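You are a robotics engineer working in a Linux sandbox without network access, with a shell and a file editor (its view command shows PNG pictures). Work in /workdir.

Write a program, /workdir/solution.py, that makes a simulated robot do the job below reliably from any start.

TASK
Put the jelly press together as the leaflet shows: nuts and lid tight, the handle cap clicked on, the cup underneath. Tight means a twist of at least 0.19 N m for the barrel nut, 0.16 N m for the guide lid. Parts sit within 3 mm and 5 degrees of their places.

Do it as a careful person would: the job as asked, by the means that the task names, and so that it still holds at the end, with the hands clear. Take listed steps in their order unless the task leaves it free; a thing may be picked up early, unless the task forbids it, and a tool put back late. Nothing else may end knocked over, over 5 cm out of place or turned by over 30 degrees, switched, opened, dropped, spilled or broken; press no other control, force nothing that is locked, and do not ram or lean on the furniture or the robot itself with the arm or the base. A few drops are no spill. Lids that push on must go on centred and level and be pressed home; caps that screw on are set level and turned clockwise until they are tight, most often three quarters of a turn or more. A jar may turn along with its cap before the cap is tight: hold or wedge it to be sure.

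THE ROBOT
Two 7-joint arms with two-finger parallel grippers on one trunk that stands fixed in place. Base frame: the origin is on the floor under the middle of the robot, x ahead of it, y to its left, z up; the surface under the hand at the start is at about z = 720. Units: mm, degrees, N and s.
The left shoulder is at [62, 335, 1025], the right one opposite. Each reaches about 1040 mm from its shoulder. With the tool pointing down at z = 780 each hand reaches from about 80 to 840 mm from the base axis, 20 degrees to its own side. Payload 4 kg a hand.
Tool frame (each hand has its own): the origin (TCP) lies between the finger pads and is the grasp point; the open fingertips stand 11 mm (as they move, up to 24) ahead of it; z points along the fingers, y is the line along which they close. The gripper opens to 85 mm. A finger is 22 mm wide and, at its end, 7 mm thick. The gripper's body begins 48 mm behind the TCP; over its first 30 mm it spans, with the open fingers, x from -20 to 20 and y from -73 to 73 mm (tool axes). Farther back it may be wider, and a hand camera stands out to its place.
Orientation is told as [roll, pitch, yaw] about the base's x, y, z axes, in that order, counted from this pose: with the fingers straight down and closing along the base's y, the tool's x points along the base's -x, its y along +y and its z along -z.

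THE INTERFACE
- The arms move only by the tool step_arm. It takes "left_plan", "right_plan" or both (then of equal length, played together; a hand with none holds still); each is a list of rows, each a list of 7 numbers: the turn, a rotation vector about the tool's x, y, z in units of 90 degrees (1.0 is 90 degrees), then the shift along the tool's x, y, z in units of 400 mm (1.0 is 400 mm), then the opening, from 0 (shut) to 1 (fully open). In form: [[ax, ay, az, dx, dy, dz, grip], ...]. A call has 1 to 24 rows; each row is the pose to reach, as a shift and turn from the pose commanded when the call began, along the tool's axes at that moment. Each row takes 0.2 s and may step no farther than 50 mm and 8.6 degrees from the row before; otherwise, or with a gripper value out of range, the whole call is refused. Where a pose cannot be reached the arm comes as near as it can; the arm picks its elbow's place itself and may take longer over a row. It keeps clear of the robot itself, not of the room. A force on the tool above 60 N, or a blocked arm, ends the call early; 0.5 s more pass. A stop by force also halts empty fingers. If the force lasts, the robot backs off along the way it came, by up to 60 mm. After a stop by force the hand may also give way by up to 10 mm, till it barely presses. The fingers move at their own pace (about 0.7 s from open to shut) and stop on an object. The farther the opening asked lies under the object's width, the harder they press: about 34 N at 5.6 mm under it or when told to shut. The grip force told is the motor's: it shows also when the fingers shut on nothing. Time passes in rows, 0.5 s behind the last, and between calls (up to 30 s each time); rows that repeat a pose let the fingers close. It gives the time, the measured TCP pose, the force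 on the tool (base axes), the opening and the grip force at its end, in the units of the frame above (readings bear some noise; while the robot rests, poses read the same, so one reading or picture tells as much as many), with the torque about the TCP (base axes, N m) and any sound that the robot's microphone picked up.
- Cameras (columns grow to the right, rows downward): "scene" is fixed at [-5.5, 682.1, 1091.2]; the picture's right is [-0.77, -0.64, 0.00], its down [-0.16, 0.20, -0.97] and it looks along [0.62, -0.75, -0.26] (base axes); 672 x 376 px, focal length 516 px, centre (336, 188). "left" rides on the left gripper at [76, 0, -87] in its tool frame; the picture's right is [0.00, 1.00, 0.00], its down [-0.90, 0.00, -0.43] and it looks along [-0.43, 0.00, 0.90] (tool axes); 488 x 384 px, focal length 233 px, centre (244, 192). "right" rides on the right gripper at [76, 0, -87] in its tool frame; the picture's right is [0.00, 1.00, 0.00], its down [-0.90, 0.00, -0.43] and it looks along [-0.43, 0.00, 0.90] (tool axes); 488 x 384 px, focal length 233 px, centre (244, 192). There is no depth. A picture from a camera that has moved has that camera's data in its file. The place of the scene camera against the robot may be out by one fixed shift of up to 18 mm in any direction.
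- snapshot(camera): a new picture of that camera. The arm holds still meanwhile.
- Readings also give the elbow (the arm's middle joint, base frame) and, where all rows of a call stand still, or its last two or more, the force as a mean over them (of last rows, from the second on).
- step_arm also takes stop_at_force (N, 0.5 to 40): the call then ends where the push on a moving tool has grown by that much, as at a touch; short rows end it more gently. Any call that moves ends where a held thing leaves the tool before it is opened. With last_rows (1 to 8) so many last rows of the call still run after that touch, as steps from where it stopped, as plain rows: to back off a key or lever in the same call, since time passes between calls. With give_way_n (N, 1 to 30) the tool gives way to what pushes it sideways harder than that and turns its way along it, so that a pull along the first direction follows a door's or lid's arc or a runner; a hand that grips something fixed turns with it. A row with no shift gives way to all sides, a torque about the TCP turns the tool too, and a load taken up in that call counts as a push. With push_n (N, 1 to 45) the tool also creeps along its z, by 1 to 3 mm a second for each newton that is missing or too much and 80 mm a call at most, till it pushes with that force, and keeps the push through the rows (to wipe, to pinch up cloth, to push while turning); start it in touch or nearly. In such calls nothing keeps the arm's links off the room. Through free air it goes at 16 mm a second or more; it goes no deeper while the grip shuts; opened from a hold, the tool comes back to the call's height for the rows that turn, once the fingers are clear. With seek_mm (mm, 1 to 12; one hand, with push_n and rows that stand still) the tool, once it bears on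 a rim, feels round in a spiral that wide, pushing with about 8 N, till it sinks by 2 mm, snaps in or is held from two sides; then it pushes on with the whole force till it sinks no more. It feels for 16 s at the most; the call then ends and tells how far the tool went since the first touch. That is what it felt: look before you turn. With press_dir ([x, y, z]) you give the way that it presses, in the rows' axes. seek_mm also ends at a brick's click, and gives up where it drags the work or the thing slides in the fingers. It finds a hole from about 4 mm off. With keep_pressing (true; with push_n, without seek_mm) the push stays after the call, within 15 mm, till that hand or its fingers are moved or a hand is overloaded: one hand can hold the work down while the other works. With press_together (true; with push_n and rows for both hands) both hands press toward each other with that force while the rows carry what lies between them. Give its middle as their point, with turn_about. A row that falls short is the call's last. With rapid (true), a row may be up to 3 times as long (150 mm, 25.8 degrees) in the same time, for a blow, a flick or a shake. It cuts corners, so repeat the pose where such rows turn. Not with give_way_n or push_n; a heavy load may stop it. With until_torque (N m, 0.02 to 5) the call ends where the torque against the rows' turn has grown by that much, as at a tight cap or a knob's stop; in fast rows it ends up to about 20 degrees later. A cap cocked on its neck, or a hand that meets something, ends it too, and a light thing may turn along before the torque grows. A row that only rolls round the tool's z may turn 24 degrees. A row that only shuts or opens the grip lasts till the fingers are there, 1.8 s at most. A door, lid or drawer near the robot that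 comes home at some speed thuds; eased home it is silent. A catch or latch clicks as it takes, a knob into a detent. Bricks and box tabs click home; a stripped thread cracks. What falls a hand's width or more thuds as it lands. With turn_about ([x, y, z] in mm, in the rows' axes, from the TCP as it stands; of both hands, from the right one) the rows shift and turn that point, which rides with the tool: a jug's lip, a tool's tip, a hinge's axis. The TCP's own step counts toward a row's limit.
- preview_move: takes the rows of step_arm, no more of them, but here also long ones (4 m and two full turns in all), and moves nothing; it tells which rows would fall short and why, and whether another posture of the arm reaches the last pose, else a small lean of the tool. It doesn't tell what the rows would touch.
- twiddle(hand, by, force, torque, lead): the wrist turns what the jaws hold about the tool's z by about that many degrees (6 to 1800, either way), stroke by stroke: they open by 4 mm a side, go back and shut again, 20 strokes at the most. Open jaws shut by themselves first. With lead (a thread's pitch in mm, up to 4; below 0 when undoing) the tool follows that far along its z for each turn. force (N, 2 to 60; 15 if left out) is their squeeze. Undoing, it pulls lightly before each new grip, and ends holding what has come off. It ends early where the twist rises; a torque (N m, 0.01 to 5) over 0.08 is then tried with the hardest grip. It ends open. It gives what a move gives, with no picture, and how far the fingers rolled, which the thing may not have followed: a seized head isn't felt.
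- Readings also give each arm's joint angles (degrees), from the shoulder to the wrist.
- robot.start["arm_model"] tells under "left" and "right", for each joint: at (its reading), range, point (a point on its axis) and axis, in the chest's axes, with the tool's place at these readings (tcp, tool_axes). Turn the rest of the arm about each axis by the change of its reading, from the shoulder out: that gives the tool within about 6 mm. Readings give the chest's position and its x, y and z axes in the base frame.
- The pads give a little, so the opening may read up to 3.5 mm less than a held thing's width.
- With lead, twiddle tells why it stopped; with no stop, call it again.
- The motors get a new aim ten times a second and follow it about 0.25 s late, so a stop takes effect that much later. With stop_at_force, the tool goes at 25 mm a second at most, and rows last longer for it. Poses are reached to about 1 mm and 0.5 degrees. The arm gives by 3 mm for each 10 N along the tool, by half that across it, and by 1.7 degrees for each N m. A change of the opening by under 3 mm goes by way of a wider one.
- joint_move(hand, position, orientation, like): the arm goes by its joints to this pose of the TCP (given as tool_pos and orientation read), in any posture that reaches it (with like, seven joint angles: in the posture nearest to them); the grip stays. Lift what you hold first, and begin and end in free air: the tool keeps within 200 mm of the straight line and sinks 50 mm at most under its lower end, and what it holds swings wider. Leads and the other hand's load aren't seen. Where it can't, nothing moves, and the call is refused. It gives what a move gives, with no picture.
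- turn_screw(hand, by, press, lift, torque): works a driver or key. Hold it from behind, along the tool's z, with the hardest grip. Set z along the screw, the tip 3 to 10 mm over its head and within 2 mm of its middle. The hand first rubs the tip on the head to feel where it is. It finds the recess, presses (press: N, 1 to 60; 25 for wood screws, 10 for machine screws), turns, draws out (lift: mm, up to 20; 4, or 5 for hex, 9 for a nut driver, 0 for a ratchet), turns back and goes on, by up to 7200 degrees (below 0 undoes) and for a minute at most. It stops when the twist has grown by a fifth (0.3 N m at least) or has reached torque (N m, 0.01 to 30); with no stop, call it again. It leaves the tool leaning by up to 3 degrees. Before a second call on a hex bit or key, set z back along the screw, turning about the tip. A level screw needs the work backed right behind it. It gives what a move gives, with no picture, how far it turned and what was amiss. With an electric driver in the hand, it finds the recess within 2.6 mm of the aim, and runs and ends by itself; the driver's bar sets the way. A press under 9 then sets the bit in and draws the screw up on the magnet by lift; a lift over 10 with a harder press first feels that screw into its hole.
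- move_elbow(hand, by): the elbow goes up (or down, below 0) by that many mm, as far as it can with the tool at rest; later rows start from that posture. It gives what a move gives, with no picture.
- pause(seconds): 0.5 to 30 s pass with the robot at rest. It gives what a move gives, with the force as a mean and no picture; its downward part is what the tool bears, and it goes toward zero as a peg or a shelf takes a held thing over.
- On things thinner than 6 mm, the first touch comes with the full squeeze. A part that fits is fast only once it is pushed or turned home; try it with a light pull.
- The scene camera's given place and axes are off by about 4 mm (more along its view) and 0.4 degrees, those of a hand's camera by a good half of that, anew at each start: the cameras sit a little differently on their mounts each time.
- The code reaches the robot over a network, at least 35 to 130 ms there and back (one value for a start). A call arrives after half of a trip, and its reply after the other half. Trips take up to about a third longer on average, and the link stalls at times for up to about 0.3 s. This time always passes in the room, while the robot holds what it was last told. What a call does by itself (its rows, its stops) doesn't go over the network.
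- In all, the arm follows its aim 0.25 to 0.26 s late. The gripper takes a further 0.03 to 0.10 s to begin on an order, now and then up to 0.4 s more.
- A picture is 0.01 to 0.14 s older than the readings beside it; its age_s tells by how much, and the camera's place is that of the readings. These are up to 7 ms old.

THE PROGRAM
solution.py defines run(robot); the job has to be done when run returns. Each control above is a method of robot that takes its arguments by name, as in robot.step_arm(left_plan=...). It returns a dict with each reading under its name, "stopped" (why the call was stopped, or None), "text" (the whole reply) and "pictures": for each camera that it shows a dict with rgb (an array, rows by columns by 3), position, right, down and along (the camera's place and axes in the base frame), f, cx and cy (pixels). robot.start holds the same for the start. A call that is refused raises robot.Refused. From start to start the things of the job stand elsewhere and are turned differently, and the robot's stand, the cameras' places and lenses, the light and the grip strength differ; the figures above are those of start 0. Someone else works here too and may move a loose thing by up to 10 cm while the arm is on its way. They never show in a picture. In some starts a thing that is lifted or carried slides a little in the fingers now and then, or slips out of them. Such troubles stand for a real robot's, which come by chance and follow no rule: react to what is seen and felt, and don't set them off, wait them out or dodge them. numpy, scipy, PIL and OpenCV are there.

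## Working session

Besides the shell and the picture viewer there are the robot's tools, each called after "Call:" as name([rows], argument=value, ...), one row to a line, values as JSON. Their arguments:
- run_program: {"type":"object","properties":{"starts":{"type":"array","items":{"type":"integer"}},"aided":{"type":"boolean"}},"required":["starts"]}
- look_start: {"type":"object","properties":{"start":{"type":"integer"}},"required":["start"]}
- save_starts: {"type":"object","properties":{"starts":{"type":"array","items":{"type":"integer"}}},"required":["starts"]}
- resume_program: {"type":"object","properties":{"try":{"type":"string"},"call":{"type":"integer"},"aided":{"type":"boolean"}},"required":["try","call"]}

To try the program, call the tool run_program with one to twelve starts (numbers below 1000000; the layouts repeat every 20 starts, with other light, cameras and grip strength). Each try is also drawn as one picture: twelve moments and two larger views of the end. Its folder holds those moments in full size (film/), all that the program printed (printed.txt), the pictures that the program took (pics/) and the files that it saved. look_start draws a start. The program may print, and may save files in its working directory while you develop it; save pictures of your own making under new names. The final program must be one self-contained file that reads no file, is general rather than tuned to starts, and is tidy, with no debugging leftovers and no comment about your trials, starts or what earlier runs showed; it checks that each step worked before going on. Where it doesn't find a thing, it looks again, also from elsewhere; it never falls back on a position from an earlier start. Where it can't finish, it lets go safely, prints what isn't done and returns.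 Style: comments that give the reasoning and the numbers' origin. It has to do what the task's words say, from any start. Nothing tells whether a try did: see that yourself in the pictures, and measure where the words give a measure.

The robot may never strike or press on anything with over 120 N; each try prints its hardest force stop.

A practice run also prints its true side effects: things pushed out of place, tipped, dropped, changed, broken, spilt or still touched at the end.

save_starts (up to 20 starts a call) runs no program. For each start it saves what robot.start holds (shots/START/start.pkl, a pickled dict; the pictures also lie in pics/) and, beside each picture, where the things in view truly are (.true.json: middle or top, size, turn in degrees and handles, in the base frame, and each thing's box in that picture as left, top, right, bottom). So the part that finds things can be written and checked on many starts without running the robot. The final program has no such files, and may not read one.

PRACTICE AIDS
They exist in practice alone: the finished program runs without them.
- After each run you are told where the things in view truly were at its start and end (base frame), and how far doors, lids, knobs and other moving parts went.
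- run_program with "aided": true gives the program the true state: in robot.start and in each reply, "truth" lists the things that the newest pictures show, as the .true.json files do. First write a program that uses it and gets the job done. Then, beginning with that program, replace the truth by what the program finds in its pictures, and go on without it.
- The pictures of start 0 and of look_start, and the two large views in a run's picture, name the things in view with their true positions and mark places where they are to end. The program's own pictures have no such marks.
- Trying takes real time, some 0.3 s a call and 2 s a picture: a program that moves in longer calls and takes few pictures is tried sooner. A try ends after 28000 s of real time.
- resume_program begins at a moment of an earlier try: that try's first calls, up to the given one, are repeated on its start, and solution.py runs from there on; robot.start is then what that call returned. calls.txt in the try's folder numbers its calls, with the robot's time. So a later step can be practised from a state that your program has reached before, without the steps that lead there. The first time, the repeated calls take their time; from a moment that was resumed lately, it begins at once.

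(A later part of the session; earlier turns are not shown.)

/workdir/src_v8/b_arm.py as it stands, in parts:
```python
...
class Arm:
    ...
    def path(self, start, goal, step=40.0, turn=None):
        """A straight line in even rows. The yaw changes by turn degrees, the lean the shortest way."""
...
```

```bash
cd /workdir && wc -l src/*.py && cat src/h_job.py
```

```text
    96 src/a_base.py
   229 src/b_arm.py
   191 src/c_shapes.py
   314 src/d_vision.py
   110 src/e_room.py
   166 src/f_parts.py
   256 src/g_scene.py
   568 src/h_job.py
    70 src/x_drop.py
    12 src/x_hand.py
    49 src/x_inject.py
    57 src/x_right.py
    35 src/x_survey.py
    36 src/z_debug.py
  2189 total


# ---------------------------------------------------------------- planning how to move a part

SET_DOWN = 10.0     # a way onto the table ends this high, since a part may have sunk in the fingers


@dataclass
class Offer:
    """Holds on a part, and the ways that it may be brought in them."""
    holds: list
    ways: list
    onto_table: bool = True     # rather than to its place on the press


class Plan:
    def __init__(self, arm, part, hold, way, onto_table, cost):
        self.arm, self.part, self.hold, self.onto_table, self.cost = arm, part, hold, onto_table, cost
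        self.in_hand = hold.tool.inv()      # the part's pose in the tool frame
        self.way = way                      # its poses from above its place to where it is lowered
        self.trail = []                     # those that it has passed, by which the hand can get out again

    def tool(self, pose):
        """The tool's pose that puts the part at this one."""
        return pose @ self.in_hand.inv()

    @property
    def held(self):
        return Thing(self.part.kind, self.arm.pose @ self.in_hand)

    @property
    def in_fingers(self):
        return self.arm.opening < 1 and abs(self.arm.width - self.hold.width) < 2.7

    def body(self):
        return np.vstack([hand_points(self.hold.width), self.in_hand.out(self.part.shape.points)])


class Planner(Scene):
    def __init__(self, robot):
        super().__init__(robot)
        self.failed = []        # arms and grasps that went wrong: others are preferred, and none is tried a third time
        self.wary = False       # whether the hand must keep off all that is only likely to stand round the work

    def options(self, part, offers, most=math.inf):
        """The plans among the offers that the arms reach and that leave the hand room; most limits a hold's ways."""
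        everything, maps = Heights(self.likely_room, self.things(part)), self.maps(part)
        for heights in maps:        # the holds themselves keep the fingers off what the part rests on
            heights.grid[heights.grid < part.lowest] = 0
        top = part.pose.out(part.shape.points[::4])
        top = top[top[:, 2] > part.middle[2]]
        for offer in [offer for offer in offers if offer.holds and offer.ways]:
            grasps = [part.pose @ hold.tool for hold in offer.holds]
            hand = hand_points(offer.holds[0].opening)
            sure, likely = (heights.clearance(grasps, hand) for heights in maps)
            for hold, grasp, room, likely_room in zip(offer.holds, grasps, sure, likely):
                arms = [arm for arm in self.arms if (likely_room if self.wary else room) >= 2 and arm.reaches(grasp)]
                if not arms or grasp.out(hand)[:, 2].min() < TABLE_Z + 1:
                    continue
                ways = offer.ways
                if offer.onto_table:
                    lifts = everything.lift_needed([way[0].raised(-SET_DOWN) @ hold.tool for way in ways], hand, 8)
                    ways = [way for way, lift in zip(ways, lifts) if lift <= 0]
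                # Room round the hand counts most, then sight of the part, an easy posture and a short way.
                hidden = self.stand.hides(top, grasp.out(CAMERA_AT)).mean()
                cost = hold.cost + 40 / room + (14 - likely_room) / 7 + 3 * (likely_room == 0) + 5 * hidden
                for arm in arms:
                    tried = sum(other is arm and norm(pose.p - grasp.p) < 30 and pose.angle_to(grasp) < 40
                                for other, pose in self.failed)
                    for way in ways[::1 + int(len(ways) / most)] if tried < 2 else []:
                        tools = [grasp] + [pose @ hold.tool for pose in way]
                        if all(map(arm.reaches, tools)):
                            effort = arm.effort(tools) + norm(way[-1].p - way[0].p) / 40
                            yield Plan(arm, part, hold, way, offer.onto_table, cost + 3 * tried + effort)

    def maps(self, but):
        """The heights of what surely stands there, and of that with what is likely to."""
        return [Heights(room, self.things(but)) for room in (self.room, self.likely_room)]

    def carrying_way(self, plan, start, maps=None):
        """Low, so that a part that slips doesn't fall far, but over any part whose place isn't known. The table's edge
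        may be near, and the map can't tell the drop beyond it from a thing. So the part is first drawn up to 60 mm
        toward its goal without turning; meanwhile an upright one needs only 2 mm from what is just guessed at."""
        arm, body, goal = plan.arm, plan.body(), plan.tool(plan.way[0])
        sure, likely = maps or self.maps(plan.part)
        ahead = (plan.way[0].p - start.out(plan.in_hand.p)) * [1, 1, 0]
        drawn = [start] + arm.path(start, start.shifted(ahead * 60 / max(norm(ahead), 120)), 15.0)
        line = drawn + arm.path(drawn[-1], goal, 20.0, arm.way_round(start, goal))
        line[1:-1] = [pose.at_height(TABLE_Z) for pose in line[1:-1]]

        def lift_needed(poses):
            lift, first = likely.lift_needed(poses, body, MARGIN), slice(len(drawn))
            if not plan.part.fallen:
                lift[first] = np.maximum(sure.lift_needed(poses[first], body, MARGIN),
                                         likely.lift_needed(poses[first], body, 2))
            return lift

        unknown = self.missing()
        if plan.part not in self.loose:
            unknown.remove(plan.part.kind)
        return arm.route(line, body, 20 + max([0] + [SHAPES[kind].high[2] for kind in unknown]), lift_needed)

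    def plan(self, part, offers):
        """The best option whose whole way is in reach, or None. The robot is asked twice at most for a hold and arm."""
        maps, asked = self.maps(part), []
        for plan in sorted(self.options(part, offers), key=lambda plan: plan.cost)[:1500]:
            arm, grasp, opening = plan.arm, plan.tool(part.pose), plan.hold.opening
            if asked.count((arm, plan.hold)) == 2:
                continue
            legs = [[grasp] + self.carrying_way(plan, grasp, maps), [plan.tool(pose) for pose in plan.way]]
            if all(map(arm.reaches, legs[0])):
                asked.append((arm, plan.hold))
                if arm.reaches(self.way_to(arm, grasp, opening)[-1]):
                    self.use(arm)
                    if arm.previews(self.way_to(arm, grasp, opening), *legs):
                        return plan
            if len(asked) == 40:
                break
        return None

    def spare_ways(self, part, R):
        """Ways onto the roomiest spots between where the things stood at first, which are surely on the table."""
        heights = Heights(self.likely_room, self.things(part))
        inside = np.zeros(heights.grid.shape, np.uint8)
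        fill_hull(inside, heights.cells(self.first_spots), 1)
        room = cv2.distanceTransform(np.uint8(heights.grid == 0), cv2.DIST_L2, 5) * inside
        places = []
        for _ in range(10):
            row, column = np.unravel_index(np.argmax(room), room.shape)
            cv2.circle(room, (int(column), int(row)), 20, 0, -1)
            spot = Heights.CORNER + Heights.CELL * np.array([column, row])
            places += [resting(part.kind, about('z', yaw) @ R, *spot) for yaw in range(0, 360, 30)]
        gaps = heights.clearance(places, part.shape.points)
        return [[pose.raised(SET_DOWN)] for pose, gap in zip(places, gaps) if gap > 10]

    def table_offers(self, part, turned):
        return [Offer(holds, self.spare_ways(part, R)) for holds, R in table_holds(part, turned)]

    def plan_room(self, part, offers, itself=True):
        """A plan to move a part that no hand can take on from where it is, or else the neighbour in its way."""
        def least_cost():
            return min((plan.cost for plan in self.options(part, offers[:2], 6)), default=math.inf)

        def cost_with(moved, pose):
            stood, moved.pose = moved.pose, pose
            cost, moved.pose = least_cost(), stood
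            return cost

        # A move only helps if it opens an option that is better than those which the robot has just turned down.
        to_beat, points = least_cost() - 1, part.pose.out(part.shape.points)
        for moved in sorted(self.loose, key=lambda other: (other is not part, other.gap(points).min()))[not itself:4]:
            if moved is not part and cost_with(moved, moved.pose.raised(-TABLE_Z)) >= to_beat:
                continue
            lists, (R, *_) = zip(*table_holds(moved, turned=False))
            ways = [(cost_with(moved, way[0].raised(-SET_DOWN)), way) for way in self.spare_ways(moved, R)]
            ways = [way for cost, way in sorted(ways, key=lambda pair: pair[0]) if cost < to_beat]
            for count in (6, 20, len(ways)):
                plan = self.plan(moved, [Offer(holds, ways[:count]) for holds in lists])
                if plan:
                    note('aside', moved.kind, plan.arm.side, plan.way[0].p.round(), round(plan.way[0].yaw))  #D
                    return plan
        return None

    def plans(self, part, step):
        """The moves that would get the part nearer to its place, the most welcome first; None where there is none."""
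        # To turn a part up, the hand leans far and its back comes low over the table. Where that is crowded,
        # the part goes to a roomier spot first, and before that the neighbour that hinders this.
        self.wary = part.fallen
        offers = self.table_offers(part, turned=True) if part.fallen else \
            [Offer(upright_holds(part.kind), step.ways(self.stand.pose), onto_table=False)]
        yield self.plan(part, offers)
        yield self.plan_room(part, offers)
        yield self.plan_room(part, self.table_offers(part, turned=False), itself=False)
        if self.wary:
            self.wary = False
            note('not wary')  #D
            yield self.plan_room(part, offers)
            yield self.plan(part, offers)


# ---------------------------------------------------------------- handling a part

class Handler(Planner):
    def __init__(self, robot):
        super().__init__(robot)
        self.under_way = None       # the plan that is being carried out

    def pick(self, plan):
        """Looks from above and again with the fingers round the part, then shuts them."""
        arm, part = plan.arm, plan.part
        note(part.kind, arm.side, 'at', part.pose.p.round(), 'yaw', round(plan.tool(part.pose).yaw), 'to', round(plan.tool(plan.way[0]).yaw), 'pitch', round(math.degrees(math.asin(plan.tool(part.pose).R[2, 0]))), arm.reading('joint angles'))  #D
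        self.under_way = plan
        self.travel(arm, plan.tool(part.pose), plan.hold.opening)
        self.still_there(part, self.look(arm), 8)
        grasp = plan.tool(part.pose)
        check(arm.come_down(grasp, 10), f'reaching for the {part.kind}')
        arm.settle(grasp)
        view = self.look(arm)
        self.still_there(part, view, 4)
        plan.in_hand.p[::2] = arm.pose.into(part.pose.p)[::2]       # sideways, the pads centre it
        arm.grip(0)
        note('  grip', arm.width, arm.reading('grasp_force'), plan.in_hand.p.round(1))  #D
        self.check_loose([view], but=part)
        self.loose.remove(part)
        if not plan.in_fingers:
            raise Trouble(f'the fingers read {arm.width:.0f} mm on the {part.kind}')

    def carry(self, plan):
        check(plan.arm.follow(self.carrying_way(plan, plan.arm.aim)), f'carrying the {plan.part.kind}')
        if not plan.in_fingers:
            raise Trouble(f'the {plan.part.kind} has left the fingers')

    def check_hold(self, plan):
        """Between flat pads a part can sink and tilt by its weight, and a round one can roll; a picture tells."""
        arm, kind = plan.arm, plan.part.kind
        view, held = self.look(arm), plan.held
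        across = arm.pose.R[:, 1]
        axes = np.array([np.cross(across, held.pose.R[:, 2]), across, held.pose.R[:, 2]]).T
        reaches, turn = (8, 6, 4, 3, 2, 1.5), 3 if kind == 'barrel' else 0
        if turn:
            fit(held, [view], freedom=(0, 0, 0, 0, 0, turn), axes=axes, reaches=reaches)
        slid = Thing(kind, held.pose)
        fit(slid, [view], freedom=(0, 0, 6, 0, 4, turn), axes=axes, reaches=reaches)
        note('  hold', round(match(held, [view]), 2), round(match(slid, [view]), 2), 'shift', ((slid.pose.p - held.pose.p) @ axes).round(1), 'turn', (Rot.from_matrix(slid.pose.R @ held.pose.R.T).as_rotvec(degrees=True) @ axes).round(1), 'true', off_truth(held), 'slid', off_truth(slid))  #D
        as_taken, as_slid = match(held, [view]), match(slid, [view])
        if max(as_taken, as_slid) < 0.15:       # half of what counts as seen: it would miss its place and fall
            raise Trouble(f'the {kind} does not show in the fingers as it was taken')
        # The fit itself is good to about 1.5 mm, so a smaller shift, or one upward, is not believed.
        if as_slid > as_taken + 0.08 and slid.middle[2] < held.middle[2] - 1:
            held = slid
        plan.in_hand = arm.pose.inv() @ held.pose
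        return view

    def approach(self, plan):
        arm, doing = plan.arm, f'bringing the {plan.part.kind} to its place'
        check(arm.move(plan.tool(plan.way[0]).at_height(arm.aim.p[2])), doing)
        for pose in plan.way:
            check(arm.move(plan.tool(pose), 4, stop_at_force=4), doing)
            arm.settle(plan.tool(pose))
            plan.trail.append(pose)

    def lower(self, plan, depth):
        """Lowers the part at 10 mm a second until it touches; tells how far above the depth it then is."""
        plan.arm.move(plan.tool(plan.way[-1].at_height(depth - 2)), 2, stop_at_force=4)
        short = plan.held.pose.p[2] - depth
        note('  lowered', plan.part.kind, 'short', round(short, 1), 'xy', (plan.held.pose.p - plan.way[-1].p)[:2].round(1), plan.arm.reading('wrist_force'))  #D
        if not plan.in_fingers:
            raise Trouble(f'the {plan.part.kind} has left the fingers')
        return short

    def release(self, plan):
        """Opens, rises off the part and goes back out the way it came."""
        arm = plan.arm
        arm.grip(plan.hold.opening)
        self.under_way = None
        check(arm.move(arm.aim.raised(24), 8), 'letting go')
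        if len(plan.way) > 1 and plan.trail:
            check(arm.move(plan.tool(plan.trail[0]).at_height(arm.aim.p[2]), 20), 'letting go')

    def set_down(self, plan):
        """Sets the held part on the table at the end of its way."""
        self.carry(plan)
        self.approach(plan)
        place = plan.way[-1].raised(-SET_DOWN)
        self.lower(plan, place.p[2])
< truncated lines 281-295 >
...held, but by another of its widths, so it has slid by up to a pad's length.
            plan.in_hand = plan.arm.pose.inv() @ plan.held.pose.raised(-38)
            plan.hold = Hold(plan.in_hand.inv(), plan.arm.width)
        if plan.in_fingers:
            try:
                for pose in reversed(plan.trail):
                    check(plan.arm.move(plan.tool(pose), 8), f'drawing the {plan.part.kind} back')
                plan.way, plan.trail = [plan.part.pose.raised(SET_DOWN)], []
                self.set_down(plan)
                return self.lose(plan.part)     # to be found anew, in case it was taken the wrong way up
            except Trouble as trouble:
                print(trouble)
        if plan.in_fingers:
            plan.arm.move(plan.arm.aim.at_height(TABLE_Z), 4, stop_at_force=3)
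        if plan.arm.opening < 1:
            self.release(plan)


# ---------------------------------------------------------------- the job

class Job(Handler):
    def __init__(self, robot):
        super().__init__(robot)
        self.done = 0           # how many of the steps are finished
        self.turns = 0.0        # how far the part of the present step has been screwed down

    def seated(self, step, views, but=None):
        """The step's part if the views show it in its place, else None. Only the cup has play, along its rails."""
        others, cup = self.things(but), step.kind == 'cup'
        tries = itertools.product({step.seat, step.rests or step.seat}, (0, -3, -6, -9) if cup else (0,),
                                  range(0, 180, 15) if step.kind == 'bar' else (0,))
        guesses = [Thing(step.kind, step.place(self.stand.pose, z) @ upright(0, y, 0, yaw)) for z, y, yaw in tries]
        for guess in guesses:
            fit(guess, views, others, (0.3, 3 if cup else 0.3, 0.3, 0, 0, 10), self.stand.pose.R, reaches=(4, 2.5, 1.5))
        seen = max(guesses, key=lambda guess: match(guess, views, others))
        note('  seated', step.kind, round(match(seen, views, others), 2), 'like', round(self.palette.likeness(seen, views, others), 2), self.stand.pose.into(seen.pose.p).round(1), round(wrap(seen.pose.yaw - self.stand.pose.yaw), 1), off_truth(seen))  #D
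        # The empty barrel's edges can pass for the basket's, so that has to show its colour too.
        coloured = step.kind != 'basket' or self.palette.likeness(seen, views, others) > 0.3
        return seen if coloured and match(seen, views, others) > 0.3 else None

    def take_stock(self):
        """Looks round where a part went missing, then round the stand, then farther out, where it may have rolled."""
        if self.surveyed:
            self.settle_doubt()
        if not self.surveyed or self.missing():
            self.doubt = None
            self.sort_out(self.survey(), self.stand.pose.p, 380)
        spots = self.search_spots()
        for _ in range(7):
            if self.missing():
                self.doubt = next(spots, None) if self.doubt is None else self.doubt
                self.settle_doubt()
        self.doubt = None

    def settle_doubt(self):
        spot, self.doubt = self.doubt, None
        if spot is not None:
            self.sort_out(self.look_round(self.arm_for(spot), spot, 3), spot, 200)

    def search_spots(self):
        """Spots on the bare table, 170 mm apart, from the stand outward."""
        grid = self.stand.pose.p + np.array(list(itertools.product(range(-240, 241, 20), range(-440, 441, 20), [0])))
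        taken = [self.stand.pose.p]
        for spot in sorted(grid[self.likely_room.off_bare_table(grid) == 0], key=lambda spot: norm(spot - taken[0])):
            if all(norm(spot - other) > 170 for other in taken):
                taken.append(spot)
                yield spot

    def sort_out(self, views, centre, half):
        """Finds the missing parts; the one for the present step may have dropped right into its place."""
        step = STEPS[self.done]
        self.check_loose(views)
        if len(self.built) == self.done and step.kind in self.missing():
            self.built += filter(None, [self.seated(step, views)])
        known = len(self.loose)
        self.find_again(views, centre, half)
        for part in self.loose[known:]:
            if part in self.loose:
                self.look_close(part)

    def insert(self, plan, step):
        arm, kind = plan.arm, step.kind
        view, stood = self.check_hold(plan), self.stand.pose
        if kind != 'cup':       # which is held too far out for the stand to be in sight
            self.check_stand([view], [plan.held])
            plan.way = [self.stand.pose @ stood.inv() @ pose for pose in plan.way]
        self.approach(plan)
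        depth = TABLE_Z + (step.rests or step.seat)
        if kind == 'basket':
            tips = plan.in_hand.into(hand_points(plan.hold.width))[:, 2].min()
            depth = max(depth, TABLE_Z + step.entry + 3 - tips)
        # A part that is caught stands 7.5 mm too high or more. One that is only wedged goes in when the hand
        # pushes and gives way sideways; one that is on a rim has to feel for its hole.
        self.lower(plan, depth)
        for how in ({'give_way_n': 1}, {'seek_mm': 4}, {'give_way_n': 1}, None):
            short = plan.held.pose.p[2] - depth
            if short < 5:
                break
            if how is None:
                raise Trouble(f'the {kind} stays {short:.0f} mm above its seat')
            arm.press(7, **how)
            note('  pushed', round(plan.held.pose.p[2] - depth, 1))  #D
        if kind == 'cup':
            self.slide_home(plan)
            self.lower(plan, depth)

    def slide_home(self, plan):
        """Slides the cup back between the rails, just off the base, until it touches the stop. The arm gives
        about 2 mm by then, so a touch before that is the base's friction and calls for more lift."""
        arm, back = plan.arm, self.stand.pose.R[:, 1]
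        for lift in (2.5, 1.5):
            arm.move(arm.pose.raised(lift))
            arm.move(arm.aim.shifted((5 - self.stand.pose.into(plan.held.pose.p)[1]) * back), 0.6, stop_at_force=2.5)
            note('  home', self.stand.pose.into(plan.held.pose.p).round(1), arm.reading('wrist_force'))  #D
            if self.stand.pose.into(plan.held.pose.p)[1] > 0.5:
                break
        plan.way[-1] = plan.held.pose.shifted(-1.0 * back)

    def put(self, step):
        """Brings the step's part from the table to its place and looks that it is there."""
        for _ in range(7):
            parts = [part for part in self.loose if part.kind == step.kind]
            if not parts:
                raise Trouble(f'the {step.kind} cannot be found')
            part = min(parts, key=lambda part: norm(part.pose.p - step.place(self.stand.pose).p))
            plan = next(filter(None, self.plans(part, step)), None)
            if not plan or not plan.onto_table:
                break
            fallen = plan.part.fallen
            self.pick(plan)
            self.set_down(plan)
            if fallen:
                self.look_close(plan.part, plan.part.pose if plan.part.fallen else None)
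        if not plan or plan.onto_table:
            raise Trouble(f'no arm can bring the {part.kind} to its place')
        self.pick(plan)
        self.carry(plan)
        self.link.heard, self.turns = '', 0.0
        self.insert(plan, step)
        self.built.append(Thing(step.kind, step.place(self.stand.pose, step.rests)))
        self.release(plan)
        self.travel(plan.arm, plan.arm.aim.raised(30), plan.hold.opening)
        if not self.seated(step, [self.look(plan.arm)], but=self.built[-1]):
            self.doubt = self.built.pop().pose.p
            raise Trouble(f'the {step.kind} does not show in its place')

    def come_over(self, spot, opening):
        """Brings an empty hand above a spot on the press; gives the arm, and its upright pose at a height there."""
        arm = self.arm_for(spot)
        self.use(arm)

        def over(height):
            return tool_pose((*spot[:2], TABLE_Z + height), arm.aim.yaw)

        self.travel(arm, over(0).at_height(spot[2]), opening)
        return arm, over

    def screw(self, step):
        """Runs the part down its thread in strokes of the wrist and tightens it to 0.3 N m. Weak fingers slip on
        a nut before that, so less is then asked, but never under 0.22, which is still above the task's figures."""
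        grip, needed = GRIPS[step.kind], (step.rests - step.seat) / step.thread
        opening, twist = grip.width + 10, 0.3
        # The nut's knurl stays between the pads all the way down; over the lid the palm keeps 2 mm off the rod.
        lowest = step.seat + 29.5 if step.kind == 'nut' else 160.6
        arm, over = self.come_over(step.place(self.stand.pose).p, opening)
        for _ in range(round(2 * needed) + 4):
            if arm.roll > -60:
                check(arm.spin(-min(300, arm.roll + 160), 0), 'turning back')
            stroke = min(300, 175 - arm.roll)
            start = over(lowest + step.thread * stroke / 360)
            check(arm.come_down(start, 4), f'taking the {step.kind} again')
            arm.settle(start)
            arm.grip(0)
            if abs(arm.width - grip.width) > 3:
                raise Trouble(f'the fingers read {arm.width:.0f} mm on the {step.kind}')
            yaw = arm.pose.yaw
            roll = arm.roll  #D
            stopped = arm.spin(stroke, step.thread, until_torque=0.08)
            self.turns += (stroke - (stroke - yaw + arm.pose.yaw + 20) % 360 + 20) / 360
            note('  stroke', round(stroke), round(roll), round(arm.roll), round(self.turns, 2), arm.width, arm.reading('wrist_force'), (stopped or '')[:70], self.link.last.get(arm.side + " joints allow a turn about the tool's z of"))  #D
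            tight = stopped and 'torque asked' in arm.twiddle(60, step.thread, torque=twist)
            if self.turns >= needed - 0.4:
                twist = max(0.22, twist - 0.04 * bool(stopped))
            elif tight:
                # Tight too soon, so it sits askew on its thread: it is undone and let settle.
                arm.twiddle(-360 * (self.turns + 0.4), -step.thread)
                tight, self.turns = False, 0.0
            arm.grip(opening)
            if tight:
                return
        raise Trouble(f'the {step.kind} is not tight on its seat after {self.turns:.1f} turns')

    def click(self, step):
        """Presses the cap with the shut fingertips, a little harder each time, until it is heard to take."""
        arm, over = self.come_over(step.place(self.stand.pose).p, 0)
        touch = step.rests + SHAPES['cap'].high[2] + tips_ahead(0)
        check(arm.move(over(touch + 4), 4, stop_at_force=4), 'coming down on the cap')
        arm.settle(over(touch + 4))
        arm.move(over(touch - 2), 1, stop_at_force=3)
        note('  touch', round(arm.pose.p[2] - TABLE_Z - touch, 1))  #D
        for force in (15, 22, 30):
            arm.press(force)
            if 'snap' in self.link.heard or 'click' in self.link.heard:
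                return check(arm.move(arm.aim.raised(20), 8), 'letting go')
        raise Trouble('the cap did not click')

    def adjust(self, seen, place):
        """Takes the bar beside the cap, or the cup by its handle, and moves it the last bit to its place."""
        grip = GRIPS[seen.kind]
        holds = itertools.product(((28, 0), (-28, 0)), grip.yaws, [0]) if seen.kind == 'bar' else \
            [(grip.spots[0], 90, -22)]
        grasps = [seen.pose @ grip.tool(*hold) for hold in holds]
        options = [(arm, grasp) for arm in self.arms for grasp in grasps if arm.reaches(grasp)]
        if not options:
            raise Trouble(f'no arm can set the {seen.kind} straight')
        arm, grasp = min(options, key=lambda option: option[0].effort(option[1:]))
        self.use(arm)
        self.travel(arm, grasp, grip.width + 13)
        check(arm.move(grasp, 4, stop_at_force=4), f'reaching for the {seen.kind}')
        arm.settle(grasp)
        arm.grip(0)
        held, rows = seen.pose.inv() @ arm.aim, 4 + round(seen.pose.angle_to(place) / 3)
        arm.play([blend(seen.pose, place, (row + 1) / rows) @ held for row in range(rows)], stop_at_force=6)
        arm.grip(grip.width + 13)
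        check(arm.move(arm.aim.raised(24), 8), 'letting go')

    def inspect(self):
        """Looks at the finished press from all sides; the barrel and what is in it hardly show any more. The bar can
        turn on its rod and the cup slide between its rails, so these are held to two thirds of the task's limits."""
        if not self.surveyed:
            self.survey()
        views = self.look_round(self.arm_for(self.stand.pose.p), self.stand.pose.p)
        self.check_stand(views)
        for step, thing in zip(STEPS, self.built):
            if step.kind not in ('barrel', 'basket', 'plunger'):
                seen = self.seated(step, views, but=thing)
                if not seen:
                    raise Trouble(f'the {step.kind} does not show in its place')
                off = thing.pose.inv() @ seen.pose
                skew = wrap(2 * off.yaw) / 2
                if step.kind in ('bar', 'cup') and (abs(skew) > 3.3 or off.p[1] < -2):
                    self.adjust(seen, Pose(thing.pose.p, about('z', -skew) @ seen.pose.R).at_height(seen.pose.p[2]))
                    return False
        return True

    def go_on(self):
        """Does what is next; tells whether the job is finished."""
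        if self.done == len(STEPS):
            return self.inspect()
        step = STEPS[self.done]
        if not self.surveyed or self.doubt is not None or self.missing():
            self.take_stock()
        if len(self.built) == self.done:
            self.put(step)
        if step.thread:
            self.screw(step)
        if step.kind == 'cap':
            self.click(step)
        self.built[-1].pose = step.place(self.stand.pose)
        self.done += 1
        return False

    def work(self):
        """Each step has six tries; after a trouble the hand lets go safely and the robot looks again."""
        tries = 0
        while tries < 6:
            done = self.done
            try:
                self.let_go()
                if self.go_on():
                    return True
            except Trouble as trouble:
                print(trouble)
                note('TROUBLE', trouble, [(a.side, a.pose.p, a.width) for a in self.arms])  #D
            tries = tries + 1 if self.done == done else 0
            self.surveyed &= tries != 3
        return False


def run(robot):
    job = Job(robot)
    finished = job.work()
    for clear in (job.let_go, lambda: job.park(job.arms[0]), lambda: job.park(job.arms[1])):
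        try:
            clear()
        except Trouble as trouble:
            print(trouble)
    left = [step.kind for step in STEPS[job.done:]] + ['the last check']
    print('The press is put together.' if finished else 'Not done: ' + ', '.join(left))
```

View /workdir/runs/032_start150/film.png

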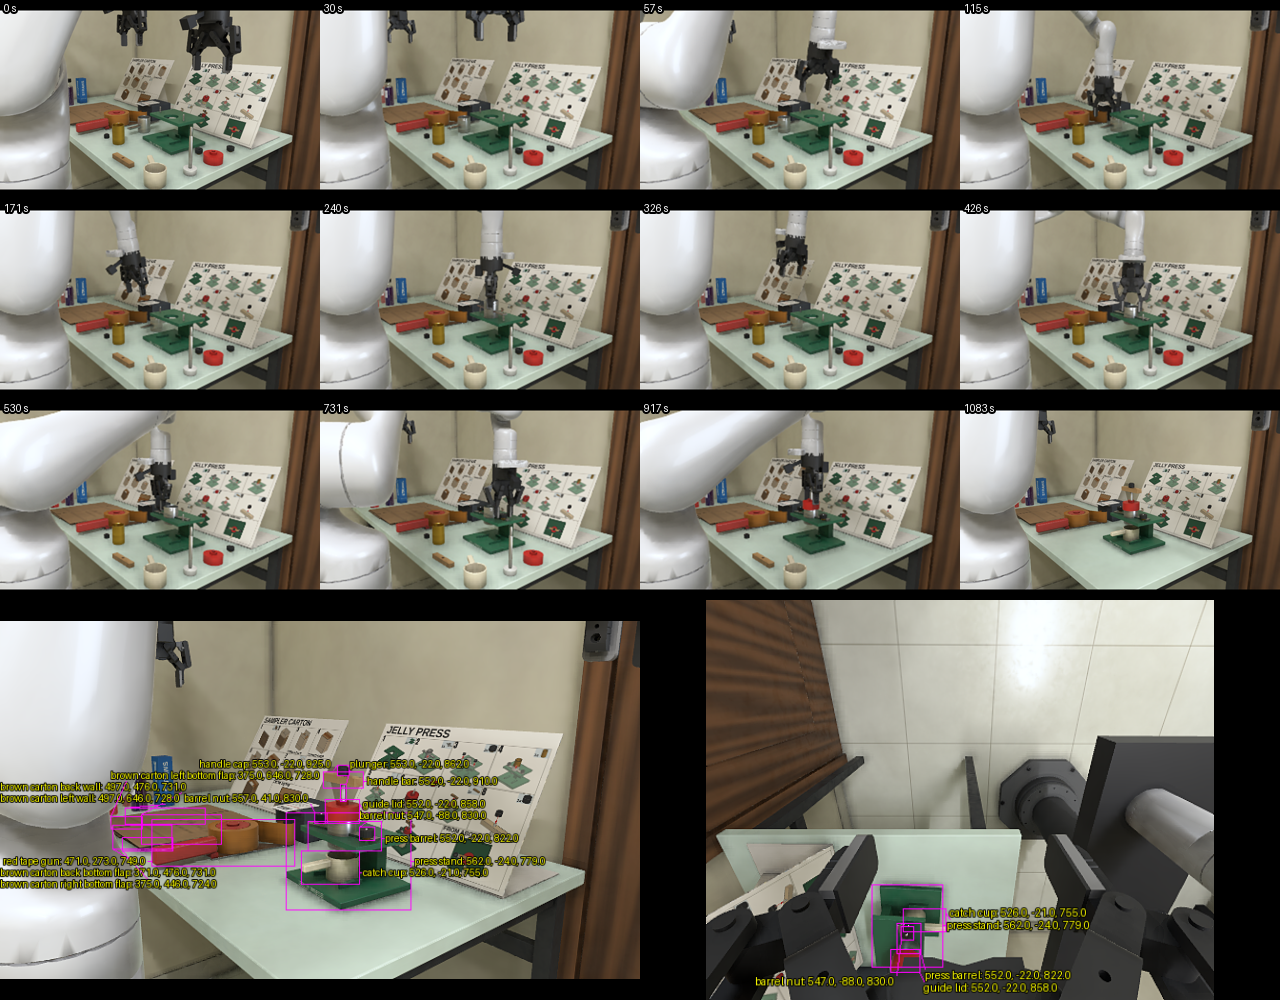

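```bash
cd /workdir && sed -n 40,200p runs/032_start150/calls.txt | cut -c1-170; ls runs/032_start150/film
```

```text
40 76.8 s snapshot
41 77.6 s step_arm
42 80.7 s step_arm
43 80.7 s snapshot
44 81.5 s step_arm
45 84.7 s step_arm
46 84.8 s snapshot
47 106.2 s preview_move
48 107.0 s step_arm
49 109.6 s step_arm
50 109.6 s snapshot
51 110.5 s step_arm
52 115.3 s step_arm
53 116.7 s step_arm
54 122.1 s step_arm
55 122.2 s snapshot
56 123.0 s step_arm
57 127.0 s step_arm
58 127.0 s snapshot
59 127.9 s step_arm
60 131.7 s step_arm
61 131.7 s snapshot
62 162.5 s step_arm
63 167.9 s step_arm
64 171.2 s step_arm
65 171.4 s snapshot
66 172.2 s step_arm
67 175.4 s step_arm
68 175.4 s snapshot
69 176.3 s step_arm
70 179.8 s step_arm
71 179.8 s snapshot
72 180.7 s step_arm
73 183.9 s step_arm
74 184.0 s snapshot
75 214.1 s preview_move
76 214.8 s step_arm
77 217.0 s step_arm
78 217.1 s snapshot
79 217.9 s step_arm
80 223.1 s step_arm
81 223.8 s step_arm
82 224.7 s step_arm
83 224.8 s snapshot
84 226.5 s step_arm
85 228.2 s step_arm
86 232.3 s step_arm
87 232.4 s snapshot
88 233.3 s step_arm
89 234.7 s step_arm
90 235.5 s step_arm
91 236.3 s step_arm
92 237.1 s step_arm
93 237.8 s step_arm
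94 239.7 s step_arm
95 242.3 s step_arm
96 256.1 s step_arm
97 258.9 s step_arm
98 259.8 s step_arm
99 260.7 s step_arm
100 261.5 s step_arm
101 265.9 s step_arm
102 266.8 s step_arm
103 270.6 s step_arm
104 271.3 s step_arm
105 272.1 s step_arm
106 272.9 s step_arm
107 273.6 s step_arm
108 275.5 s step_arm
109 276.4 s step_arm
110 277.6 s step_arm
111 279.2 s step_arm
112 284.6 s step_arm
113 285.6 s step_arm
114 285.6 s snapshot
115 286.5 s step_arm
116 290.6 s step_arm
117 290.6 s snapshot
118 291.5 s step_arm
119 295.3 s step_arm
120 295.4 s snapshot
121 326.1 s step_arm
122 331.5 s step_arm
123 334.9 s step_arm
124 334.9 s snapshot
125 335.8 s step_arm
126 339.1 s step_arm
127 339.1 s snapshot
128 340.0 s step_arm
129 343.1 s step_arm
130 343.2 s snapshot
131 344.1 s step_arm
132 347.2 s step_arm
133 347.3 s snapshot
134 377.4 s preview_move
135 378.1 s step_arm
136 382.5 s step_arm
137 382.6 s snapshot
138 383.4 s step_arm
139 388.7 s step_arm
140 389.4 s step_arm
141 390.2 s step_arm
142 391.0 s step_arm
143 391.8 s step_arm
144 391.8 s snapshot
145 393.6 s step_arm
146 395.2 s step_arm
147 399.3 s step_arm
148 399.4 s snapshot
149 400.4 s step_arm
150 401.7 s step_arm
151 402.5 s step_arm
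152 403.3 s step_arm
153 404.8 s step_arm
154 407.4 s step_arm
155 426.1 s step_arm
156 427.1 s step_arm
157 428.2 s step_arm
158 429.0 s step_arm
159 430.0 s step_arm
160 430.0 s snapshot
161 431.1 s step_arm
162 436.5 s step_arm
163 438.5 s step_arm
164 438.6 s preview_move
165 439.3 s step_arm
166 444.9 s step_arm
167 445.6 s step_arm
168 445.7 s snapshot
169 446.5 s step_arm
170 453.0 s step_arm
171 453.8 s step_arm
172 454.6 s step_arm
173 455.3 s step_arm
174 456.1 s step_arm
175 456.2 s snapshot
176 457.4 s step_arm
177 459.2 s step_arm
178 462.4 s step_arm
179 462.4 s snapshot
180 463.3 s step_arm
181 465.3 s step_arm
182 466.1 s step_arm
183 466.8 s step_arm
184 467.7 s step_arm
185 468.5 s step_arm
186 471.0 s step_arm
187 471.9 s step_arm
188 473.1 s step_arm
189 474.0 s step_arm
190 475.0 s step_arm
191 475.1 s snapshot
192 475.9 s step_arm
193 477.5 s step_arm
194 482.2 s step_arm
195 483.0 s step_arm
196 485.9 s step_arm
197 486.7 s step_arm
198 487.5 s step_arm
199 488.2 s step_arm
200 489.0 s step_arm
00_0s.png
01_30s.png
02_57s.png
03_115s.png
04_171s.png
05_240s.png
06_326s.png
07_426s.png
08_530s.png
09_731s.png
10_917s.png
11_1083s.png
```

```bash
cd /workdir && ls runs/032_start150/pics/*.png | xargs -n1 basename | tr '\n' ' '; python3 - <<'E'
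from PIL import Image, ImageDraw
import glob,os
fs=sorted(glob.glob('runs/032_start150/pics/*_left.png'))
fs=[f for f in fs if 45<=int(os.path.basename(f)[:3])<=200][:24]
W,H=488,384
for k in range(2):
    sub=fs[k*12:(k+1)*12]
    im=Image.new('RGB',(W*4,H*3))
    for i,f in enumerate(sub):
        p=Image.open(f).convert('RGB'); ImageDraw.Draw(p).text((5,5),os.path.basename(f),fill=(255,255,0))
        im.paste(p,((i%4)*W,(i//4)*H))
    im.save(f'/tmp/s150_{k}.png')
E
```

```text
000_left.png 000_right.png 000_scene.png 008_left.png 011_left.png 020_right.png 024_right.png 028_right.png 032_right.png 035_right.png 039_right.png 047_left.png 051_left.png 054_left.png 058_left.png 063_left.png 070_left.png 073_left.png 077_left.png 083_left.png 086_left.png 089_left.png 093_left.png 098_left.png 103_left.png 108_left.png 139_left.png 142_left.png 145_left.png 150_left.png 153_left.png 156_left.png 160_left.png 165_left.png 172_left.png 177_left.png 190_left.png 198_right.png 206_right.png 210_right.png 222_right.png 294_right.png 301_right.png 306_right.png 318_right.png 406_right.png 413_right.png 417_right.png 430_right.png 434_right.png 440_right.png 444_right.png 457_right.png 461_right.png 464_right.png 469_right.png 480_right.png 516_right.png 520_right.png 525_right.png 533_right.png 537_right.png 541_right.png 545_right.png 554_right.png 571_right.png 578_right.png 582_right.png 595_right.png 598_right.png 601_right.png 604_right.png 608_right.png 
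```

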